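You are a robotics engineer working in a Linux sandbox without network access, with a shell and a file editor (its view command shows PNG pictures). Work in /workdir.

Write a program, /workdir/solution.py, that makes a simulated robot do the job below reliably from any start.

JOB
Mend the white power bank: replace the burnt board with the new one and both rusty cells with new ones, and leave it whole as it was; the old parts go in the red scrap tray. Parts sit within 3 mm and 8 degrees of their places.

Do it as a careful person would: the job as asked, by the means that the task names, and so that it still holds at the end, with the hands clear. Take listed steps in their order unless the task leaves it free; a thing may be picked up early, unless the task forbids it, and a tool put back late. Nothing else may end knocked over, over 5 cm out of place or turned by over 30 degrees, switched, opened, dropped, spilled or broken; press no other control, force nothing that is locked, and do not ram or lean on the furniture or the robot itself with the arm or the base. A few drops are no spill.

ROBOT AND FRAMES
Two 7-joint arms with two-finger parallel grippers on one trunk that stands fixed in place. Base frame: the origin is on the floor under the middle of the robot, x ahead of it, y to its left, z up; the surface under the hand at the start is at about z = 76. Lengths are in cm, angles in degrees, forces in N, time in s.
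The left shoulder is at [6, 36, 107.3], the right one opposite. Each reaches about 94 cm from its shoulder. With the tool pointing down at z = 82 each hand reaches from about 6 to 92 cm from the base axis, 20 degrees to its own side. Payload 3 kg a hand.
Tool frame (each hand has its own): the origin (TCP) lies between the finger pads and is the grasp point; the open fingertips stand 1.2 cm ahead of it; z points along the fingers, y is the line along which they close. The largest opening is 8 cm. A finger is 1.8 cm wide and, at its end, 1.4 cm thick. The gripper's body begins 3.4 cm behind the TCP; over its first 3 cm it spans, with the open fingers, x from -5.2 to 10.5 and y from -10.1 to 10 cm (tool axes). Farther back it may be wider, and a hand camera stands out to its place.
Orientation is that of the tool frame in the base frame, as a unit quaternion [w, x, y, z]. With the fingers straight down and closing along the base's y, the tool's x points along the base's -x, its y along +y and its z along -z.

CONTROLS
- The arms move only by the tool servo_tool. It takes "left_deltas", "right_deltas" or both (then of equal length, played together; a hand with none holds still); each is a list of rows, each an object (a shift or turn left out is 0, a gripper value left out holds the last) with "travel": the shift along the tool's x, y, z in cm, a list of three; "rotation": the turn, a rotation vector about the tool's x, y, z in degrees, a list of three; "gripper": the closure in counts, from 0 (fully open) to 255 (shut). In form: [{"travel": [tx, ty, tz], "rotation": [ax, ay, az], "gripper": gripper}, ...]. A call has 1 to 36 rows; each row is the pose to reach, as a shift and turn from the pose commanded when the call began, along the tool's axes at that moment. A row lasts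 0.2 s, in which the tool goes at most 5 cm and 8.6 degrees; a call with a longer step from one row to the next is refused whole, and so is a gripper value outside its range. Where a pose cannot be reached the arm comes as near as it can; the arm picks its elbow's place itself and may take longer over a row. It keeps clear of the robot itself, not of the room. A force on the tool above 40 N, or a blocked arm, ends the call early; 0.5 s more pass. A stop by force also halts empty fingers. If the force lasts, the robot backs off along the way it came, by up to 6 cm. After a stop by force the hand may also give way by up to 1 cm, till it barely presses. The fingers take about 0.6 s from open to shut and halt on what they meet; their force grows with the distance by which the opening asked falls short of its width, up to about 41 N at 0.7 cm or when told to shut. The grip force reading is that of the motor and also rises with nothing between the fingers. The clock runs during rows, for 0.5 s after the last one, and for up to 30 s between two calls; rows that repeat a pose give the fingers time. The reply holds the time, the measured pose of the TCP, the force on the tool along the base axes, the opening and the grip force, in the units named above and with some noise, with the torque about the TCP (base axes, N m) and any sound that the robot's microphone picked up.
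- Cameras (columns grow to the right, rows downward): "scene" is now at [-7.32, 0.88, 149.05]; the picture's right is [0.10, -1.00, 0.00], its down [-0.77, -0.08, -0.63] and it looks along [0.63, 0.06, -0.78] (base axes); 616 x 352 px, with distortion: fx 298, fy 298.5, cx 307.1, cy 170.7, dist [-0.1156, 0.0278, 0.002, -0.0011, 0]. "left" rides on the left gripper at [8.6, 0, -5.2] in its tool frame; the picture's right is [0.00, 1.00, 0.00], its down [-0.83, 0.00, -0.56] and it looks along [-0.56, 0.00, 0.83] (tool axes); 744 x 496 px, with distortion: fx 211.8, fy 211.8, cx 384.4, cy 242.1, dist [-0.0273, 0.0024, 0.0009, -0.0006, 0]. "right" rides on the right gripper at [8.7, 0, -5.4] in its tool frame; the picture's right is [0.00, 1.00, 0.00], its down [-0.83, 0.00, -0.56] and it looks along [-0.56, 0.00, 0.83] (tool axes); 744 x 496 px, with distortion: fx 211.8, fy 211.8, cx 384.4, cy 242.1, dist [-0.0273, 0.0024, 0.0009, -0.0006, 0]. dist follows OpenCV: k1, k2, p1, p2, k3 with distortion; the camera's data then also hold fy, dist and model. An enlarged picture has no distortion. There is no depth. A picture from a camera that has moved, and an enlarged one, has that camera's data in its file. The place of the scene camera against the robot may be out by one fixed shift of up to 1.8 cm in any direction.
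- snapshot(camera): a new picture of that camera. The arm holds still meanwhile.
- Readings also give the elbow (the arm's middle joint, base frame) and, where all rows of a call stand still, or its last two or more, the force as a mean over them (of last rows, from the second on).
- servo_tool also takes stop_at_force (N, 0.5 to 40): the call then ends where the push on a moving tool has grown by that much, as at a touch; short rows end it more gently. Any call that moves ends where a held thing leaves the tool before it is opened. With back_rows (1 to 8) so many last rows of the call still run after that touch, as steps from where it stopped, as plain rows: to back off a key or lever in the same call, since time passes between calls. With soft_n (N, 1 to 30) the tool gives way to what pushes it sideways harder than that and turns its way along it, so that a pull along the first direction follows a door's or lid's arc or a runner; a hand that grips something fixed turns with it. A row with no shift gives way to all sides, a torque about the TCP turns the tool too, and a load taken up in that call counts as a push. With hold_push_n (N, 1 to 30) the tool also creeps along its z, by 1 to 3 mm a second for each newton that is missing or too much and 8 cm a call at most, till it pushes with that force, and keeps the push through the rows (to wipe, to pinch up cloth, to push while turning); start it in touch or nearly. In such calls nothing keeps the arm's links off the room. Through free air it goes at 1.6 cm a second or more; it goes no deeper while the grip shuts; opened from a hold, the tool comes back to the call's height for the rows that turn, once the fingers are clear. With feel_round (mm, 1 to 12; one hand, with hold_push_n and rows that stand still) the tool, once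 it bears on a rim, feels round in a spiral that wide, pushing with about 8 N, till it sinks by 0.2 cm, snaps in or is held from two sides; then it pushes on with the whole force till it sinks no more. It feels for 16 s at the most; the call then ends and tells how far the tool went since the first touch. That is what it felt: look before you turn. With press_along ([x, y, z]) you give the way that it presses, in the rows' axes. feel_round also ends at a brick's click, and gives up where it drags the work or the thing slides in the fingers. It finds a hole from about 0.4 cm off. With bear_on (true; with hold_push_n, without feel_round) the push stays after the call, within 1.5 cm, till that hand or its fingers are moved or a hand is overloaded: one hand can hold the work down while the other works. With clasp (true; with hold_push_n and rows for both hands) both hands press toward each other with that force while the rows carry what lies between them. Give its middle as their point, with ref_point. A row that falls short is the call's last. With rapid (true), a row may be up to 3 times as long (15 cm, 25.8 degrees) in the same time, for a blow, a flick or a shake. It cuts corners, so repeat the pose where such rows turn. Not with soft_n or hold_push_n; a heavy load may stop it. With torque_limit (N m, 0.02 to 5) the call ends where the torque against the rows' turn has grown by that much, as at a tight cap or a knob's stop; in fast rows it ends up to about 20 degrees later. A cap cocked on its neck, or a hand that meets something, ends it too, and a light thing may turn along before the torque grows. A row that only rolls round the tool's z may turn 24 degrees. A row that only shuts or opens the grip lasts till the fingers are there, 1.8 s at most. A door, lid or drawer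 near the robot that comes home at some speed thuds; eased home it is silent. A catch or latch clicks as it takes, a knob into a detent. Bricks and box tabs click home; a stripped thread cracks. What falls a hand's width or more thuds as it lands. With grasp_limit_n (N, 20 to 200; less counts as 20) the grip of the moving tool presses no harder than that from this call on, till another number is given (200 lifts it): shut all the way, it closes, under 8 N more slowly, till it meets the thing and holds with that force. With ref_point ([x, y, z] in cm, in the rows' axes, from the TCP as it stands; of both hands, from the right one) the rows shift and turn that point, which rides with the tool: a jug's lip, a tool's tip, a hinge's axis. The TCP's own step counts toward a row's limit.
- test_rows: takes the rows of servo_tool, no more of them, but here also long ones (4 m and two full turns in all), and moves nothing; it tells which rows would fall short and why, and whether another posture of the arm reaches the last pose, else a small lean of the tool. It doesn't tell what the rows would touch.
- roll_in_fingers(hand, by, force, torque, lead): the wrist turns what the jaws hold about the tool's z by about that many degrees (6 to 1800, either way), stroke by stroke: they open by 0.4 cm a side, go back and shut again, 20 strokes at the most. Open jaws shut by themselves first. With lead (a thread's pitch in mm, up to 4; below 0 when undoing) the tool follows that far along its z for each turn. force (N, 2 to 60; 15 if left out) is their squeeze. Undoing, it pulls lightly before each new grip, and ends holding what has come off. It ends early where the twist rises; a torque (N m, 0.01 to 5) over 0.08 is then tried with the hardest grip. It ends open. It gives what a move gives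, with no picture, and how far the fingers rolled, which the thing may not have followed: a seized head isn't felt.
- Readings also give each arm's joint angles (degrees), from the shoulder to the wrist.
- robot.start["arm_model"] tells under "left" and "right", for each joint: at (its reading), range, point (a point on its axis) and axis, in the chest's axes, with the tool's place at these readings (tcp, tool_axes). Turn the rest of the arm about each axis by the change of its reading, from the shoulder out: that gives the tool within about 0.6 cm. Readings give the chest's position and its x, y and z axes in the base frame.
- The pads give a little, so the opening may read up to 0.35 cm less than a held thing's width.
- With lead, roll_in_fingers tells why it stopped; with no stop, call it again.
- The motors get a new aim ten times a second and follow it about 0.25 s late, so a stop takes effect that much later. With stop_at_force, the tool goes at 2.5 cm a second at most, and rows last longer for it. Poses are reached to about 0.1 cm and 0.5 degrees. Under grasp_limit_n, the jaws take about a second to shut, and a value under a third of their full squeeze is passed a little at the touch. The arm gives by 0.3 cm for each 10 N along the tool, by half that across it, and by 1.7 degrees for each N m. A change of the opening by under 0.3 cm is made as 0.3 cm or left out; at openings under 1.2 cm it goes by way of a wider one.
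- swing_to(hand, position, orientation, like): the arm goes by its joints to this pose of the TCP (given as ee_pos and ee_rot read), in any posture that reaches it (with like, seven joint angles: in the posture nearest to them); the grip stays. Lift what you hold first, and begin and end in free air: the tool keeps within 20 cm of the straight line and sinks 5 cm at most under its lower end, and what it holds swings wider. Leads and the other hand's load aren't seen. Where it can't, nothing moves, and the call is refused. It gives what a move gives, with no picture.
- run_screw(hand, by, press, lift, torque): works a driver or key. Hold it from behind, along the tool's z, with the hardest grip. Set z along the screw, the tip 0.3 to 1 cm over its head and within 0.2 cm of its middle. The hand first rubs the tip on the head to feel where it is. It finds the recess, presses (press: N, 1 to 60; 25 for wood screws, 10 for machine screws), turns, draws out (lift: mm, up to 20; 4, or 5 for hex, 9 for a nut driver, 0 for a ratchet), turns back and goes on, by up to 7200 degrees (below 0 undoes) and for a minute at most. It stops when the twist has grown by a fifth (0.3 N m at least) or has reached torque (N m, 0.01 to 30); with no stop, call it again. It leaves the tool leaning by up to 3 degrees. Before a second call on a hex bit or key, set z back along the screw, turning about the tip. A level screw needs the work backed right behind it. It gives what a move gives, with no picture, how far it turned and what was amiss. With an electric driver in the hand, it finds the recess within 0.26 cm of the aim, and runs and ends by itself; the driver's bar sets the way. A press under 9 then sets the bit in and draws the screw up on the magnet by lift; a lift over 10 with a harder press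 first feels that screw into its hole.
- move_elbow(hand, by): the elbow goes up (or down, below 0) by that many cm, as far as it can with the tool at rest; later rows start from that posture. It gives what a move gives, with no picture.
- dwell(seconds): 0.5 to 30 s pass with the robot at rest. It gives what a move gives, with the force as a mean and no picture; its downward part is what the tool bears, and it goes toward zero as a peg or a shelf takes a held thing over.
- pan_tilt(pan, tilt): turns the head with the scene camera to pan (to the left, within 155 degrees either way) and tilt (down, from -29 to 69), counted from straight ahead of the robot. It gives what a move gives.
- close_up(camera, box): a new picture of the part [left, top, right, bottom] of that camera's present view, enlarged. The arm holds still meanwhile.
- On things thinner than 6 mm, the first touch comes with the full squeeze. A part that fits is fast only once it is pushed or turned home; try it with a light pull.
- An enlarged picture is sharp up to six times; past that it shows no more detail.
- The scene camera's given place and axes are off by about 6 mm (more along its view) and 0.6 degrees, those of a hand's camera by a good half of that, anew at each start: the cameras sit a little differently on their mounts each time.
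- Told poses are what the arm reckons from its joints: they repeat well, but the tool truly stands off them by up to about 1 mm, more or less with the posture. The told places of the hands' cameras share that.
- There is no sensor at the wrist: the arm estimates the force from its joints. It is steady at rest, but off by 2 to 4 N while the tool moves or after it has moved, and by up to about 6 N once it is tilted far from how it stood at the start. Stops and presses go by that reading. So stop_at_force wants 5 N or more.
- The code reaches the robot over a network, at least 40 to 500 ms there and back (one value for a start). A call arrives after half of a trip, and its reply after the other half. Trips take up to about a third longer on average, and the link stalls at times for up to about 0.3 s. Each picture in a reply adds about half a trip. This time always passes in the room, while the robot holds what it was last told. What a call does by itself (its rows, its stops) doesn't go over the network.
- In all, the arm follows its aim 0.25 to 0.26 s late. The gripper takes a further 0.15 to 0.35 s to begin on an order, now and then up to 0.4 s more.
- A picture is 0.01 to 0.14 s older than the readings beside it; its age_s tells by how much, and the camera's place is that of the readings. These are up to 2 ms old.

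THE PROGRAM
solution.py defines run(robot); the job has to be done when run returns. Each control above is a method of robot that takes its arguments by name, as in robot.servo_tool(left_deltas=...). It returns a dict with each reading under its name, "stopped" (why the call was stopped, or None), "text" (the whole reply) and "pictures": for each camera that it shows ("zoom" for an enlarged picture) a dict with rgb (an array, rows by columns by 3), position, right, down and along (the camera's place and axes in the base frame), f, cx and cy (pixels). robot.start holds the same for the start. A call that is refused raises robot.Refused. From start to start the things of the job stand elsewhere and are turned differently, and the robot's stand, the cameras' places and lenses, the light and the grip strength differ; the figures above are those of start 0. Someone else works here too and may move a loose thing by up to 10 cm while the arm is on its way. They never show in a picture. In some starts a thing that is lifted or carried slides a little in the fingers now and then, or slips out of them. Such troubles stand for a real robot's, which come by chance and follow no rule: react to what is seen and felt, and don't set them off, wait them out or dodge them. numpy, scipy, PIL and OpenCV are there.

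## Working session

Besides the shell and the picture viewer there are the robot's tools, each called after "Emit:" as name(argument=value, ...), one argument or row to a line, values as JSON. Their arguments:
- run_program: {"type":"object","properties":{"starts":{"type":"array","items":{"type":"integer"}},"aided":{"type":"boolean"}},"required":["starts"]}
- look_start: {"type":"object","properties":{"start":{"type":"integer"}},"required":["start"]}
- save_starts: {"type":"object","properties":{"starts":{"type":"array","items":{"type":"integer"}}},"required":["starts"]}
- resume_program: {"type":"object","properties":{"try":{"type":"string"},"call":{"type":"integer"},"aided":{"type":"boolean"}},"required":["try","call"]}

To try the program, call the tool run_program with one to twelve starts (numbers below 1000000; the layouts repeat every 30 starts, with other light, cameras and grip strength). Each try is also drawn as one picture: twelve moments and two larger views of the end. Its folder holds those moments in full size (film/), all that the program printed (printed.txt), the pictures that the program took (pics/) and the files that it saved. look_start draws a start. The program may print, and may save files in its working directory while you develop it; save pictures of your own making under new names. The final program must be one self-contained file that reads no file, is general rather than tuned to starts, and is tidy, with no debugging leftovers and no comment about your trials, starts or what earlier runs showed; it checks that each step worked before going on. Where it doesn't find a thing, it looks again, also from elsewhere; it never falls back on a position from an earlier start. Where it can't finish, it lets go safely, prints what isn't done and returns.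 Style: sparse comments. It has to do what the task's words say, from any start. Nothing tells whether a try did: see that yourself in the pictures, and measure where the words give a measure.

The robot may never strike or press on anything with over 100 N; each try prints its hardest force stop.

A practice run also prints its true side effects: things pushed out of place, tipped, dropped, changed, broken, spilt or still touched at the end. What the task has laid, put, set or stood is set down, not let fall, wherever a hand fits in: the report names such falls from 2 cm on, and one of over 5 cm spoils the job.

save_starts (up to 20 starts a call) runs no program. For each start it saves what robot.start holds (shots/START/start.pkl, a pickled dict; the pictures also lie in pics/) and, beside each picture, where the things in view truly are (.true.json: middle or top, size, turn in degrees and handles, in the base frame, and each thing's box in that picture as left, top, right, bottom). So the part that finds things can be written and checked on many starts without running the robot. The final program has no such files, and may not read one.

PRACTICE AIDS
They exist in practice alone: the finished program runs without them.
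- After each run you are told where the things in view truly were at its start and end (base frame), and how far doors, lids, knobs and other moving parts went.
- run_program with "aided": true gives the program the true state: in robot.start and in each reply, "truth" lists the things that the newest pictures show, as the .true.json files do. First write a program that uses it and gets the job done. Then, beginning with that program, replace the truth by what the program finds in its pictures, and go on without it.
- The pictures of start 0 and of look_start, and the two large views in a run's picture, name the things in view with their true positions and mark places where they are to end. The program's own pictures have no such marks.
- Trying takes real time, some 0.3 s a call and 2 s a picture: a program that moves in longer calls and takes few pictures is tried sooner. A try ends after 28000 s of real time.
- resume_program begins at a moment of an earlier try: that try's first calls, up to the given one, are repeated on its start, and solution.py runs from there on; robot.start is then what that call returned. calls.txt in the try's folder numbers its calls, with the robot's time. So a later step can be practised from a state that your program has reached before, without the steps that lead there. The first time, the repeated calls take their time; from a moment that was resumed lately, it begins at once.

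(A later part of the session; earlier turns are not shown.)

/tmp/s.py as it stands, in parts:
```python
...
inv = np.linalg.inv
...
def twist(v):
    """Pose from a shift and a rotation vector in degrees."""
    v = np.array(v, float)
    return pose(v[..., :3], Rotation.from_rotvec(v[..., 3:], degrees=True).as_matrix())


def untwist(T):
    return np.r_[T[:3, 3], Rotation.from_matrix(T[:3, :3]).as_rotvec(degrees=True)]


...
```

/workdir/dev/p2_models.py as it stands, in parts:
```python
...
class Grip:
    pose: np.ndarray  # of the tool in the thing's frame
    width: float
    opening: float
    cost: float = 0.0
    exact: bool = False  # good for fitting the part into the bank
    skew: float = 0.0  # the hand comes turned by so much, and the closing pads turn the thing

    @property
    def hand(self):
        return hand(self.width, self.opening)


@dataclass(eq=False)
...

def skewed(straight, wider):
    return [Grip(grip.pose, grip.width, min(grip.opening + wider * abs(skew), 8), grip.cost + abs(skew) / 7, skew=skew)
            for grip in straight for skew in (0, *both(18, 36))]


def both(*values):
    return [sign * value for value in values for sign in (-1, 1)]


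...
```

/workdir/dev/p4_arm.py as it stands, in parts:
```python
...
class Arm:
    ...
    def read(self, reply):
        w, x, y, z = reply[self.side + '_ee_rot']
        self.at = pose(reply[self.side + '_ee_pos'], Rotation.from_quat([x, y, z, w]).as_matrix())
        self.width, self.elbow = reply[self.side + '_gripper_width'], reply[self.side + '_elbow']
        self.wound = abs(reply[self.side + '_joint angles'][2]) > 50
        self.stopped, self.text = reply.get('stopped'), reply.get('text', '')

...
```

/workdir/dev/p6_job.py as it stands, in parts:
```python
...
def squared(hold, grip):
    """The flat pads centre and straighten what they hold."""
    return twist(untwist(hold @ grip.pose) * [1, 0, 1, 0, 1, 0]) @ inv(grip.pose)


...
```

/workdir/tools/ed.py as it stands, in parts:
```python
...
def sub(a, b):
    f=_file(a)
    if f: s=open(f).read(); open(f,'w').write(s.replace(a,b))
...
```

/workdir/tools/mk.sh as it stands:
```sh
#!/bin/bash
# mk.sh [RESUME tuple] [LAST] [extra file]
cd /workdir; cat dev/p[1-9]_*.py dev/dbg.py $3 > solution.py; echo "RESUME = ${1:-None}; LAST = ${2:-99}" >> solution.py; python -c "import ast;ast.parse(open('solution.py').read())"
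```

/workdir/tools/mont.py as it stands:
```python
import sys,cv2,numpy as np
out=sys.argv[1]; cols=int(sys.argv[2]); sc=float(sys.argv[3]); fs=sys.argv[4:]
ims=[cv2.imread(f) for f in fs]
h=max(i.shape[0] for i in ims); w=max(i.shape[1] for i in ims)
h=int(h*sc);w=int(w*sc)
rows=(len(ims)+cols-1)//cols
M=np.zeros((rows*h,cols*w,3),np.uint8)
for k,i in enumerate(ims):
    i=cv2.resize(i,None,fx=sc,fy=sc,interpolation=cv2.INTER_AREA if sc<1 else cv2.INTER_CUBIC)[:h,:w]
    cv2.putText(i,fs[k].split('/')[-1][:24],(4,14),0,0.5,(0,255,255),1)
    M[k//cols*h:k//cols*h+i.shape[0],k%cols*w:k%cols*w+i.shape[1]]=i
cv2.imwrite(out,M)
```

```bash
cd /workdir && sed -n 331,740p dev/p6_job.py
```

```text
        if thing.kind is RUSTY:
            rests = [(turn(y=side * (90 - slope)), slope / 10) for side in (-1, 1) for slope in (0, 12, 22, 30)]
            headings = range(0, 360, 15)
        v = grid(np.arange(-4.9, 5, 0.7), np.arange(-3.4, 3.5, 0.85), (TRAY_FLOOR,), (0,), (0,), headings)
        tray = shift(*self.tray.T[:2, 3]) @ turn(z=heading(self.tray.T))
        gaps = self.bench.distance(np.isfinite(self.bench.stack(apply(self.tray.T, self.litter))))
        poses, costs = [], []
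        for rest, cost in rests:
            T = resting(thing.kind, rest, v)
            P = apply(T, thing.kind.skin[::5])
            inside = (abs(P[..., :2]) < (6, 4.5)).all((1, 2))
            T, P = tray @ T[inside], P[inside]
            gap = gaps[self.bench.cells(apply(tray, P))].min(0)
            T[gap < 0.3, 2, 3] += 1.9
            poses.append(T)
            central = (3.5 - norm(P[..., :2]).min(1)).clip(0)
            costs.append(cost + 1.5 * central + 3 * (1.2 - gap).clip(0) + 12 * (gap < 0.3))
        return np.concatenate(poses), np.concatenate(costs)

    def seats(self, thing):
        poses = [self.bank.T @ thing.seat @ turn(z=spin) for spin in thing.kind.spins if spin % 180 == 0]
        return np.array(poses), np.zeros(len(poses))

    # ------------------------------------------------------------ picking up

    def plan(self, thing, goals):
        """The best arm and grip for taking a thing to one of the goals."""
        spun, (poses, costs), heights = self.choices(thing), goals(thing), self.heights(thing)
        floor, in_bank = thing.floor, self.at_bank(thing) and lean(thing.T) < 20
        seating, options = goals == self.seats, []
        for arm, grip in itertools.product(self.arms, thing.kind.grips):
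            if seating and not grip.exact:
                continue
            takes = gripping(spun, grip, floor)
            take = list(self.ranked(arm, takes, 0, PALM if in_bank else grip.hand, heights))
            if take:
                k = take[0][1]
                puts = off_floor(poses @ inv(squared(inv(takes[k]) @ spun[k], grip)), 0.3)
                put = list(itertools.islice(self.ranked(arm, puts, costs, PALM if seating else grip.hand, heights), 40))
                if put:
                    cost = grip.cost + take[0][0] + put[0][0] + 0.5 * (arm is not self.arm)
                    options.append((cost, arm, grip, takes, take, puts, put))
        for _, arm, grip, takes, take, puts, put in sorted(options, key=lambda option: option[0])[:8]:
            self.use(arm)
            k = self.reachable(takes, take)
            if k is not None and self.reachable(puts, put, [raised(takes[k], 10)]) is not None:
                thing.T = spun[k]
                return grip
        return None

    def pick(self, thing, grip):
        arm = self.arm
        arm.jaws(grip.opening)
        if thing.state == 'mounted':
            self.hover(gripping(thing.T, grip), 4)
            self.sight_bank(thing)
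        else:
            self.examine(thing, grip)
        if lean(thing.T) < 2.5:
            thing.T = upright(thing.T, grip.pose[:3, 3])
        G = gripping(thing.T, grip, thing.floor)
        self.hover(G, 4)
        if not self.descend(G):
            self.felt.append(apply(arm.at, grid((0,), both(grip.opening / 2 + 1), (1.1,))))
            arm.go(raised(G, 4), pace=1)
            raise Lost(thing)
        if arm.miss(G) > 0.12:
            arm.settle(G)
        arm.jaws(0)
        if abs(arm.width - grip.width) > 0.1 + 0.08 * grip.width:
            arm.jaws(grip.opening)
            arm.go(raised(G, 4), pace=1)
            raise Lost(thing)
        arm.hold = arm.first_hold = squared(inv(arm.at) @ thing.T, grip)
        arm.load, arm.grip, arm.secure, thing.state, self.felt = thing, grip, True, 'held', []
        arm.go(raised(arm.aim, 1 + thing.kind.entry if self.at_bank(thing) else 1.5), pace=0.5)
        self.check_grip()

    def check_grip(self):
        arm = self.arm
        if arm.load and arm.width < arm.grip.width / 2:
            raise Lost(self.let_go())

    def check_hold(self, view):
        """Measures how the load, if there is one, sits in the fingers; True if it has not moved there."""
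        arm, thing, before = self.arm, self.arm.load, self.arm.hold
        if not thing:
            return True
        self.check_grip()
        guesses = [(0, 0, (0.05, 0.03, 0.05, 0.2, 0.5, 0.3)), (0, 0, (0.4, 0.03, 0.5, 0.2, 6, 0.3))]
        guesses += [(slide, swing, (0.4, 0.05, 0.4, 3, 7, 1))
                    for swing in (0, *both(14, 28, 45)) for slide in (0.7, 1.4, 2.1, 0)]
        best, found = 0.42, None
        for k, (slide, swing, spread) in enumerate(guesses):
            T = arm.at @ squared(inv(arm.at) @ raised(arm.at @ turn(y=swing) @ before, -slide), arm.grip)
            for _ in range(1 + (k > 1)):
                T, share = fit_pose([view], thing.kind.solids, T, arm.at[:3, 3], spread, self.blockers(thing), arm.at)
            if share > best + 0.08:
                best, found = share, T
            if k and best > 0.6:
                break
        if found is not None:
            thing.T, arm.hold = found, inv(arm.at) @ found
        arm.secure = found is not None and not apart(inv(arm.hold), inv(arm.first_hold), 1, 12)
        return not apart(inv(before), inv(arm.hold), 0.3, 3)

    def let_go(self):
        arm, thing = self.arm, self.arm.load
        arm.load, thing.state = None, 'loose'
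        arm.jaws(arm.grip.opening)
        return thing

    def take(self, thing, goals):
        """Picks a thing up as the goals need it; else moves it or a neighbour to a better place and returns False."""
        if self.arm.load is thing:
            return True
        if thing.rough:
            self.orient(thing)
        grip = self.plan(thing, goals)
        if grip:
            self.pick(thing, grip)
            return True
        loose = [other for other in self.others(thing, self.tray) if other.state == 'loose']
        for other in sorted([thing, *loose], key=lambda other: norm(other.centre - thing.centre)):
            if norm(other.centre - thing.centre) < 14 and self.move_aside(other):
                return False
        if not self.felt:
            raise Trouble(f'there is no way to take the {thing.name}')
        self.felt = []
        return False

    def move_aside(self, thing):
        if thing.rough:
            self.orient(thing)
        for rest in thing.kind.rests:
            goals = functools.partial(self.spots, rest=rest)
            grip = self.plan(thing, goals)
            if grip:
                self.pick(thing, grip)
                if not self.lay(thing, goals):
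                    raise Trouble(f'there is no room for the {thing.name}')
                return True
        return False

    # ------------------------------------------------------------ putting down

    def choose(self, thing, goals):
        arm = self.arm
        poses, costs = goals(thing)
        puts, P = off_floor(poses @ inv(arm.hold), 0.5), PALM if goals == self.seats else arm.grip.hand
        for _ in range(2):
            k = self.reachable(puts, self.ranked(arm, puts, costs, P, self.heights(thing)))
            if k is not None:
                return poses[k]
            self.hover(arm.rest)
            arm.unwind()
        return None

    def descend(self, G):
        """A touch is believed only if it is felt again at a slow pace."""
        return self.arm.go(G, touch=7) or self.arm.go(G, pace=0.2, touch=7)

    def lower(self, G, slow):
        """Goes down till the load touches; returns how far over G that was."""
        arm = self.arm
        there = raised(arm.aim, G[2, 3] - arm.at[2, 3])
        if arm.at[2, 3] < G[2, 3] + slow or self.descend(raised(there, slow)):
            arm.go(raised(there, -0.4), pace=0.1, touch=6)
        self.check_grip()
        return arm.at[2, 3] - G[2, 3]

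    def lay(self, thing, goals):
        arm, scrapping = self.arm, goals == self.scrap_spots
        self.hover(arm.aim)
        self.check_hold(arm.look(thing.points, 25))
        for _ in range(4):
            goal = self.choose(thing, goals)
            if goal is None:
                return False
            self.hover(goal @ inv(arm.hold), 3)
            if scrapping:
                before = self.tray.T
                self.sight_tray()
                if apart(before, self.tray.T, 0.6, 2):
                    self.check_tray()
                    continue
            if not self.check_hold(arm.look(thing.points, 25)):
                continue
            G = goal @ inv(arm.hold)
            arm.go(level_with(G, arm.at))
            short = self.lower(G, 0.6)
            if short < 0.5 or short < 2.5 and not (self.check_hold(arm.look(thing.points, 25)) and arm.secure):
                self.let_go()
                arm.go(raised(arm.aim, 4), pace=1)
                if scrapping:
                    self.write_off(thing)
                elif not self.refit(thing, [arm.look(thing.points, 25)], (0.2, 0.2, 0.1, 1, 1, 2)):
                    raise Lost(thing)
                return True
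            arm.go(raised(arm.aim, 3), pace=1)
            self.survey()
        return False

    def write_off(self, thing):
        T, thing.T, thing.state = thing.T, None, 'scrapped'
        if self.check_tray() < 3:
            thing.T, thing.state = T, 'loose'
            raise Lost(thing)

    def line_up(self, thing, seat):
        """The tool pose that puts the load into its seat; None if the load has just slid."""
        view = self.sight_bank(thing)
        if not (self.check_hold(view) and self.arm.secure):
            return None
        goal = self.bank.T @ seat
        if thing is self.board:
            self.refit(self.spacer, [view], (0.06, 0.06, 0.02, 0.2, 0.2, 0.4))
        if thing in (self.board, self.shell):
            goal[:2] = upright(self.spacer.T, (0, 0, 0.9))[:2]
        return goal @ inv(self.arm.hold)

    def insert(self, thing, goal):
        """Brings the load down from over its seat; True if it went all the way in."""
        arm, entry, seat = self.arm, thing.kind.entry, inv(self.bank.T) @ goal
        G = self.line_up(thing, seat)
        for height in (entry + 1, entry + 0.6):
            if G is not None:
                arm.go(level_with(G, arm.at))
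                self.descend(raised(G, height))
                G = self.line_up(thing, seat)
        if G is None or arm.at[2, 3] > G[2, 3] + entry + 1:
            return False
        arm.settle(level_with(G, arm.at))
        slack = 0.5 if thing is self.shell else 0.2
        if self.lower(G, entry + 0.3) > slack:
            if not self.check_hold(arm.look(thing.points, 25)):
                return False
            arm.servo([row(np.zeros(6))] * 3, hold_push_n=10, feel_round=3)
            self.check_grip()
        return arm.at[2, 3] - G[2, 3] < slack

    def seat(self, thing):
        """Puts a held part into the bank; one that is held badly is laid aside to be gripped anew."""
        arm = self.arm
        goal = self.choose(thing, self.seats) if arm.secure else None
        if goal is None:
            self.lay(thing, self.spots)
            return False
        self.hover(goal @ inv(arm.hold), thing.kind.entry + 1)
        if not self.insert(thing, goal):
            inside = max(goal[2, 3] + thing.kind.entry - thing.T[2, 3], 0)
            arm.go(raised(arm.aim, inside + 1.5), pace=0.5)
            return False
        self.let_go()
        thing.state = 'mounted'
        arm.go(raised(arm.aim, 4), pace=1)
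        if not self.find_at_seat(thing, self.sight_bank(thing)):
            raise Lost(thing)
        return thing.state == 'mounted'

    def find_at_seat(self, thing, view):
        """Whether the view shows the part at its seat; it counts as mounted only if it sits right."""
        before = thing.T
        thing.T = seat = min(self.seats(thing)[0], key=lambda T: norm(untwist(inv(T) @ before)))
        core = thing.kind.core
        top = apply(seat, core[core[:, 2] == core[:, 2].max()])
        there = (shade([view], thing.kind.colour, top).mean() > 0.3
                 and self.refit(thing, [view], (0.1, 0.1, 0.06, 0.5, 0.5, 1)))
        thing.state = 'mounted' if there and not apart(seat, thing.T, 0.3, 4) else 'loose'
        if not there:
            thing.T = before
        return there

    # ------------------------------------------------------------ the steps

    def recover(self, thing):
        """Looks for a thing in its seat, in the tray if it is scrap, and then all over the bench."""
        if thing is self.bank or self.at_bank(thing):
            view = self.overlook_bank()
            if thing is self.bank or thing.seat is not None and self.find_at_seat(thing, view):
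                return
        if thing.kind in (BURNT, RUSTY) and self.check_tray() >= 3:
            thing.state, thing.T = 'scrapped', None
        else:
            self.survey(thing)

    def persist(self, attempt):
        lost = []
        for _ in range(12):
            try:
                while lost:
                    self.recover(lost[-1])
                    lost.pop()
                if attempt():
                    return
            except Setback as setback:
                lost += [thing for thing in setback.args if thing not in lost]
        raise Trouble('the step went wrong again and again')

    def park(self, thing):
        if thing.state == 'loose' and not self.at_bank(thing):
            return True
        return self.take(thing, self.spots) and self.lay(thing, self.spots)

    def scrap(self, thing):
        if thing.state != 'scrapped' and self.take(thing, self.scrap_spots) and not self.lay(thing, self.scrap_spots):
            self.lay(thing, self.spots)
        return thing.state == 'scrapped'

    def mount(self, thing):
        return thing.state == 'mounted' or self.take(thing, self.seats) and self.seat(thing)

    def prepare(self):
        for arm in self.arms:
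            if not any(arm.find_camera() for _ in range(2)):
                raise Trouble(f'the {arm.side} camera does not show the fingers')
        self.find_bank()
        self.survey()
        self.persist(lambda: self.check_tray() is not None)
        self.overlook_bank()
        for thing in self.things:
            if thing.state == 'mounted':
                thing.T = self.bank.T @ thing.seat
        return True

    def study_board(self):
        self.stand_over(self.burnt.centre, 4, heading(self.bank.T) % 180 - 90)
        views = [self.arm.look(self.burnt.points, 25)]
        if not self.refit(self.burnt, views, (0.15, 0.15, 0.05, 0.3, 0.3, 1)):
            raise Lost(self.bank)
        self.old_traces = traces(views[0], self.burnt.T)
        return True

    def sort_cells(self):
        views = []
        for spin in (0, self.arm.middle / 3, self.arm.middle):
            self.stand_over(apply(self.bank.T, (0, 0, 9.2)), 8, spin)
            views.append(self.arm.look(np.concatenate([cell.points for cell in self.slots]), 20))
            fresh = [shade(views, green, apply(cell.T, hoop(0.62, 0.62, (6.39,)))).mean() for cell in self.slots]
            order = np.argsort(fresh)
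            if fresh[order[2]] > fresh[order[1]] + 0.4:
                self.rusty = [self.slots[k] for k in sorted(order[:2])]
                for old, new in zip(self.rusty, self.cells):
                    old.name, old.kind, new.seat = 'rusty cell', RUSTY, old.seat
                return True
        raise Trouble('the rusty cells cannot be told from the good ones')

    def press_shell(self):
        arm = self.arm
        arm.jaws(0)
        for force in (25, 30):
            top = tool_pose(*apply(self.bank.T, (0, 0, SHELL_SEAT + 7.69 + 1.22)), spin=arm.stance(arm.aim)[5])
            self.hover(top, 2)
            self.lower(top, 1)
            arm.servo([row(np.zeros(6))] * 10, hold_push_n=force)
            snapped, proud = 'snap' in arm.text, arm.at[2, 3] - top[2, 3]
            arm.go(raised(top, 4), pace=1)
            if snapped:
                return True
        if proud > 0.15:
            raise Trouble('the shell does not snap home')
        return True

    def clear_hands(self):
        self.use(None)
        return True

    def steps(self):
        return [('finding the parts', self.prepare),
                ('taking the shell off', lambda: self.park(self.shell)),
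                ('looking at the burnt board', self.study_board),
                ('scrapping the burnt board', lambda: self.scrap(self.burnt)),
                ('taking the spacer off', lambda: self.park(self.spacer)),
                ('finding the rusty cells', self.sort_cells),
                ('scrapping the first rusty cell', lambda: self.scrap(self.rusty[0])),
                ('scrapping the second rusty cell', lambda: self.scrap(self.rusty[1])),
                ('fitting the first new cell', lambda: self.mount(self.cells[0])),
                ('fitting the second new cell', lambda: self.mount(self.cells[1])),
                ('putting the spacer back', lambda: self.mount(self.spacer)),
                ('fitting the new board', lambda: self.mount(self.board)),
                ('putting the shell back', lambda: self.mount(self.shell)),
                ('pressing the shell home', self.press_shell),
                ('clearing the hands', self.clear_hands)]

    def give_up(self):
        """Sets down what a hand holds and takes both hands clear."""
        for arm in self.arms:
            self.arm = arm
                if arm.load and not self.lay(arm.load, self.spots):
                    self.lay(arm.load, functools.partial(self.spots, rest=arm.load.kind.rests[-1]))
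                if arm.load:
                    self.lower(raised(arm.at, BENCH - arm.load.points[:, 2].min()), 1)
                    self.let_go()
            self.clear_hands()


def run(robot):
    job = Job(robot)
    steps = job.steps()
    for done, (_, step) in enumerate(steps):
        try:
            job.persist(step)
        except Exception as problem:
            job.give_up()
            print(f'Stopped: {problem}. Not done: ' + ', '.join(name for name, _ in steps[done:-1]) + '.')
            return
    print('The power bank is mended and the old parts are in the scrap tray.')
```

```bash
cd /workdir && ls runs/033_start162 | head -60; python tools/mont.py pics/m.png 2 0.7 runs/033_start162/fit016.jpg runs/033_start162/fit021.jpg runs/032_start150/fit005.jpg runs/032_start150/fit003.jpg
```

```text
calls.txt
film
film.png
fit001.jpg
fit001.pkl
fit002.jpg
fit002.pkl
fit003.jpg
fit003.pkl
fit004.jpg
fit004.pkl
fit005.jpg
fit005.pkl
fit006.jpg
fit006.pkl
fit007.jpg
fit007.pkl
fit008.jpg
fit008.pkl
fit009.jpg
fit009.pkl
fit010.jpg
fit010.pkl
fit011.jpg
fit011.pkl
fit012.jpg
fit012.pkl
fit013.jpg
fit013.pkl
fit014.jpg
fit014.pkl
fit015.jpg
fit015.pkl
fit016.jpg
fit016.pkl
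fit017.jpg
fit017.pkl
fit018.jpg
fit018.pkl
fit019.jpg
fit019.pkl
fit020.jpg
fit020.pkl
fit021.jpg
fit021.pkl
fit022.jpg
fit022.pkl
fit023.jpg
fit023.pkl
fit024.jpg
fit024.pkl
fit025.jpg
fit025.pkl
fit026.jpg
fit026.pkl
fit027.jpg
fit027.pkl
fit028.jpg
fit028.pkl
fit029.jpg
```

View /workdir/pics/m.png

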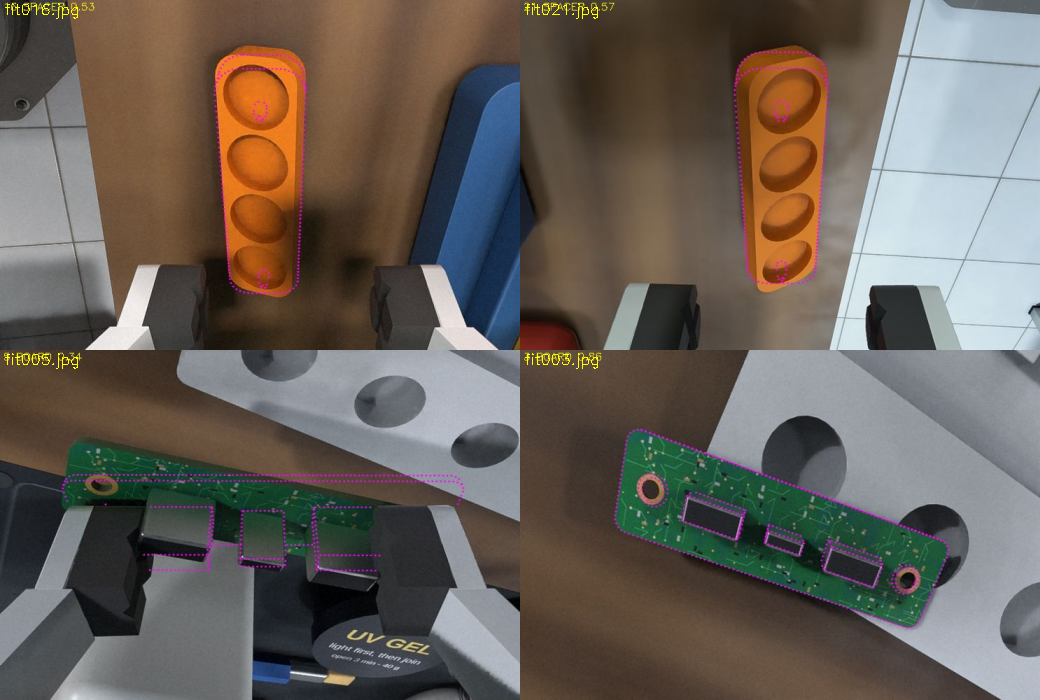

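```bash
cd /workdir && cat tools/ed.py && cp -r dev dev_bak_1255 && python - <<'E'
exec(open('tools/ed.py').read())
sub('''def skewed(straight, wider):
    return [Grip(grip.pose, grip.width, min(grip.opening + wider * abs(skew), 8), grip.cost + abs(skew) / 7, skew=skew)
            for grip in straight for skew in (0, *both(18, 36))]
''','''def skewed(straight, wider):
    return [Grip(grip.pose, grip.width, min(grip.opening + wider * abs(skew), 8), grip.cost + abs(skew) / 7, skew=skew)
            for grip in straight for skew in (0, *(both(18) if grip.endwise else both(18, 36)))]
''')
sub('''    skew: float = 0.0  # the hand comes turned by so much, and the closing pads turn the thing

''','''    skew: float = 0.0  # the hand comes turned by so much

    @property
    def endwise(self):
        return self.width > 4

''')
sub('''    """The flat pads centre and straighten what they hold."""
    return twist(untwist(hold @ grip.pose) * [1, 0, 1, 0, 1, 0]) @ inv(grip.pose)
''','''    """The flat pads centre what they hold, and straighten it unless it is held by its ends."""
    return twist(untwist(hold @ grip.pose) * [1, 0, 1, grip.endwise, 1, grip.endwise]) @ inv(grip.pose)
''')
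sub('''        guesses += [(slide, swing, (0.4, 0.05, 0.4, 3, 7, 1))
''','''        guesses += [(slide, swing, (0.4, 0.05, 0.4, 3, 7, 8 if arm.grip.endwise else 1))
''')
E
diff -r dev dev_bak_1255 | grep -v pyc; tools/mk.sh; cat tools/sm.py
```

```text
import glob
def _file(a):
    fs=[f for f in sorted(glob.glob('/workdir/dev/p[1-9]_*.py'))+['/workdir/dev/dbg.py'] if a in open(f).read()]
    if len(fs)!=1 or open(fs[0]).read().count(a)!=1: print('!!! FAILED',len(fs),repr(a[:90])); return None
    return fs[0]
def sub(a, b):
    f=_file(a)
    if f: s=open(f).read(); open(f,'w').write(s.replace(a,b))
def between(a, b, new):
    f=_file(a)
    if f: s=open(f).read(); i=s.index(a); j=s.index(b,i+1); open(f,'w').write(s[:i]+new+s[j:])
diff -r dev/p2_models.py dev_bak_1255/p2_models.py
97,101c97
<     skew: float = 0.0  # the hand comes turned by so much
< 
<     @property
<     def endwise(self):
<         return self.width > 4
---
>     skew: float = 0.0  # the hand comes turned by so much, and the closing pads turn the thing
131c127
<             for grip in straight for skew in (0, *(both(18) if grip.endwise else both(18, 36)))]
---
>             for grip in straight for skew in (0, *both(18, 36))]
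diff -r dev/p6_job.py dev_bak_1255/p6_job.py
31,32c31,32
<     """The flat pads centre what they hold, and straighten it unless it is held by its ends."""
<     return twist(untwist(hold @ grip.pose) * [1, 0, 1, grip.endwise, 1, grip.endwise]) @ inv(grip.pose)
---
>     """The flat pads centre and straighten what they hold."""
>     return twist(untwist(hold @ grip.pose) * [1, 0, 1, 0, 1, 0]) @ inv(grip.pose)
421c421
<         guesses += [(slide, swing, (0.4, 0.05, 0.4, 3, 7, 8 if arm.grip.endwise else 1))
---
>         guesses += [(slide, swing, (0.4, 0.05, 0.4, 3, 7, 1))
import sys,re,glob
# one compact paragraph for each run
for r in sys.argv[1:]:
    for d in (sorted(glob.glob(f'/workdir/runs/{r}_start*')) if re.fullmatch(r'0\d\d',r) else [sorted(glob.glob(f'/workdir/runs/*_start{r}'))[-1]]):
        L=open(d+'/log.txt').read().split('\n'); out=[]; k=0; npl={}
        for l in L:
            m=re.search(r'STEP (\d+)',l)
            if m: k=int(m[1]); continue
            b=re.sub(r'^\[(\d+) \d+s\] *',r'@\1 ',l); b=re.sub(r' +',' ',b).replace('array','').replace('[ ','[')
            m=re.search(r'share (\S+)',l); s=re.search(r'lower short (\S+)',l); p=re.search(r' plan ',l)
            if p: npl[k]=npl.get(k,0)+1
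            bad=(m and float(m[1])<0.5) or re.search(r'short:|swung|DROP|LOST|RECOVER|Trouble:|Error|hold False|seated False|choose None|camera False|feel_round|test_rows|traces agree -?0.[012]|button_up|Refused',l) \
                or (s and abs(float(s[1]))>0.3 and k!=13) or ('STOP' in l and not re.search(r'heard: (pop|snap)|STOP: None \[\]',l) and not ("'stop_at_force': 6" in l and 'as much as was asked' in l and 'heard' not in l)) or (p and npl[k]>1) or (' find ' in l and k>0)
            if bad: out.append(f'  s{k} '+re.sub(r'stopped in (row \d+) \(\w+ hand\): the force on the tool changed by as much as was asked;.*?(\[)',r'touch \1 \2',b)[:190])
        print('==',d.split('/')[-1],'last step',k,re.sub(' +',' ',L[-2])[:70],'snap' if any('snap' in l for l in L) else 'NO SNAP'); print('\n'.join(out[:int(40)]))
```

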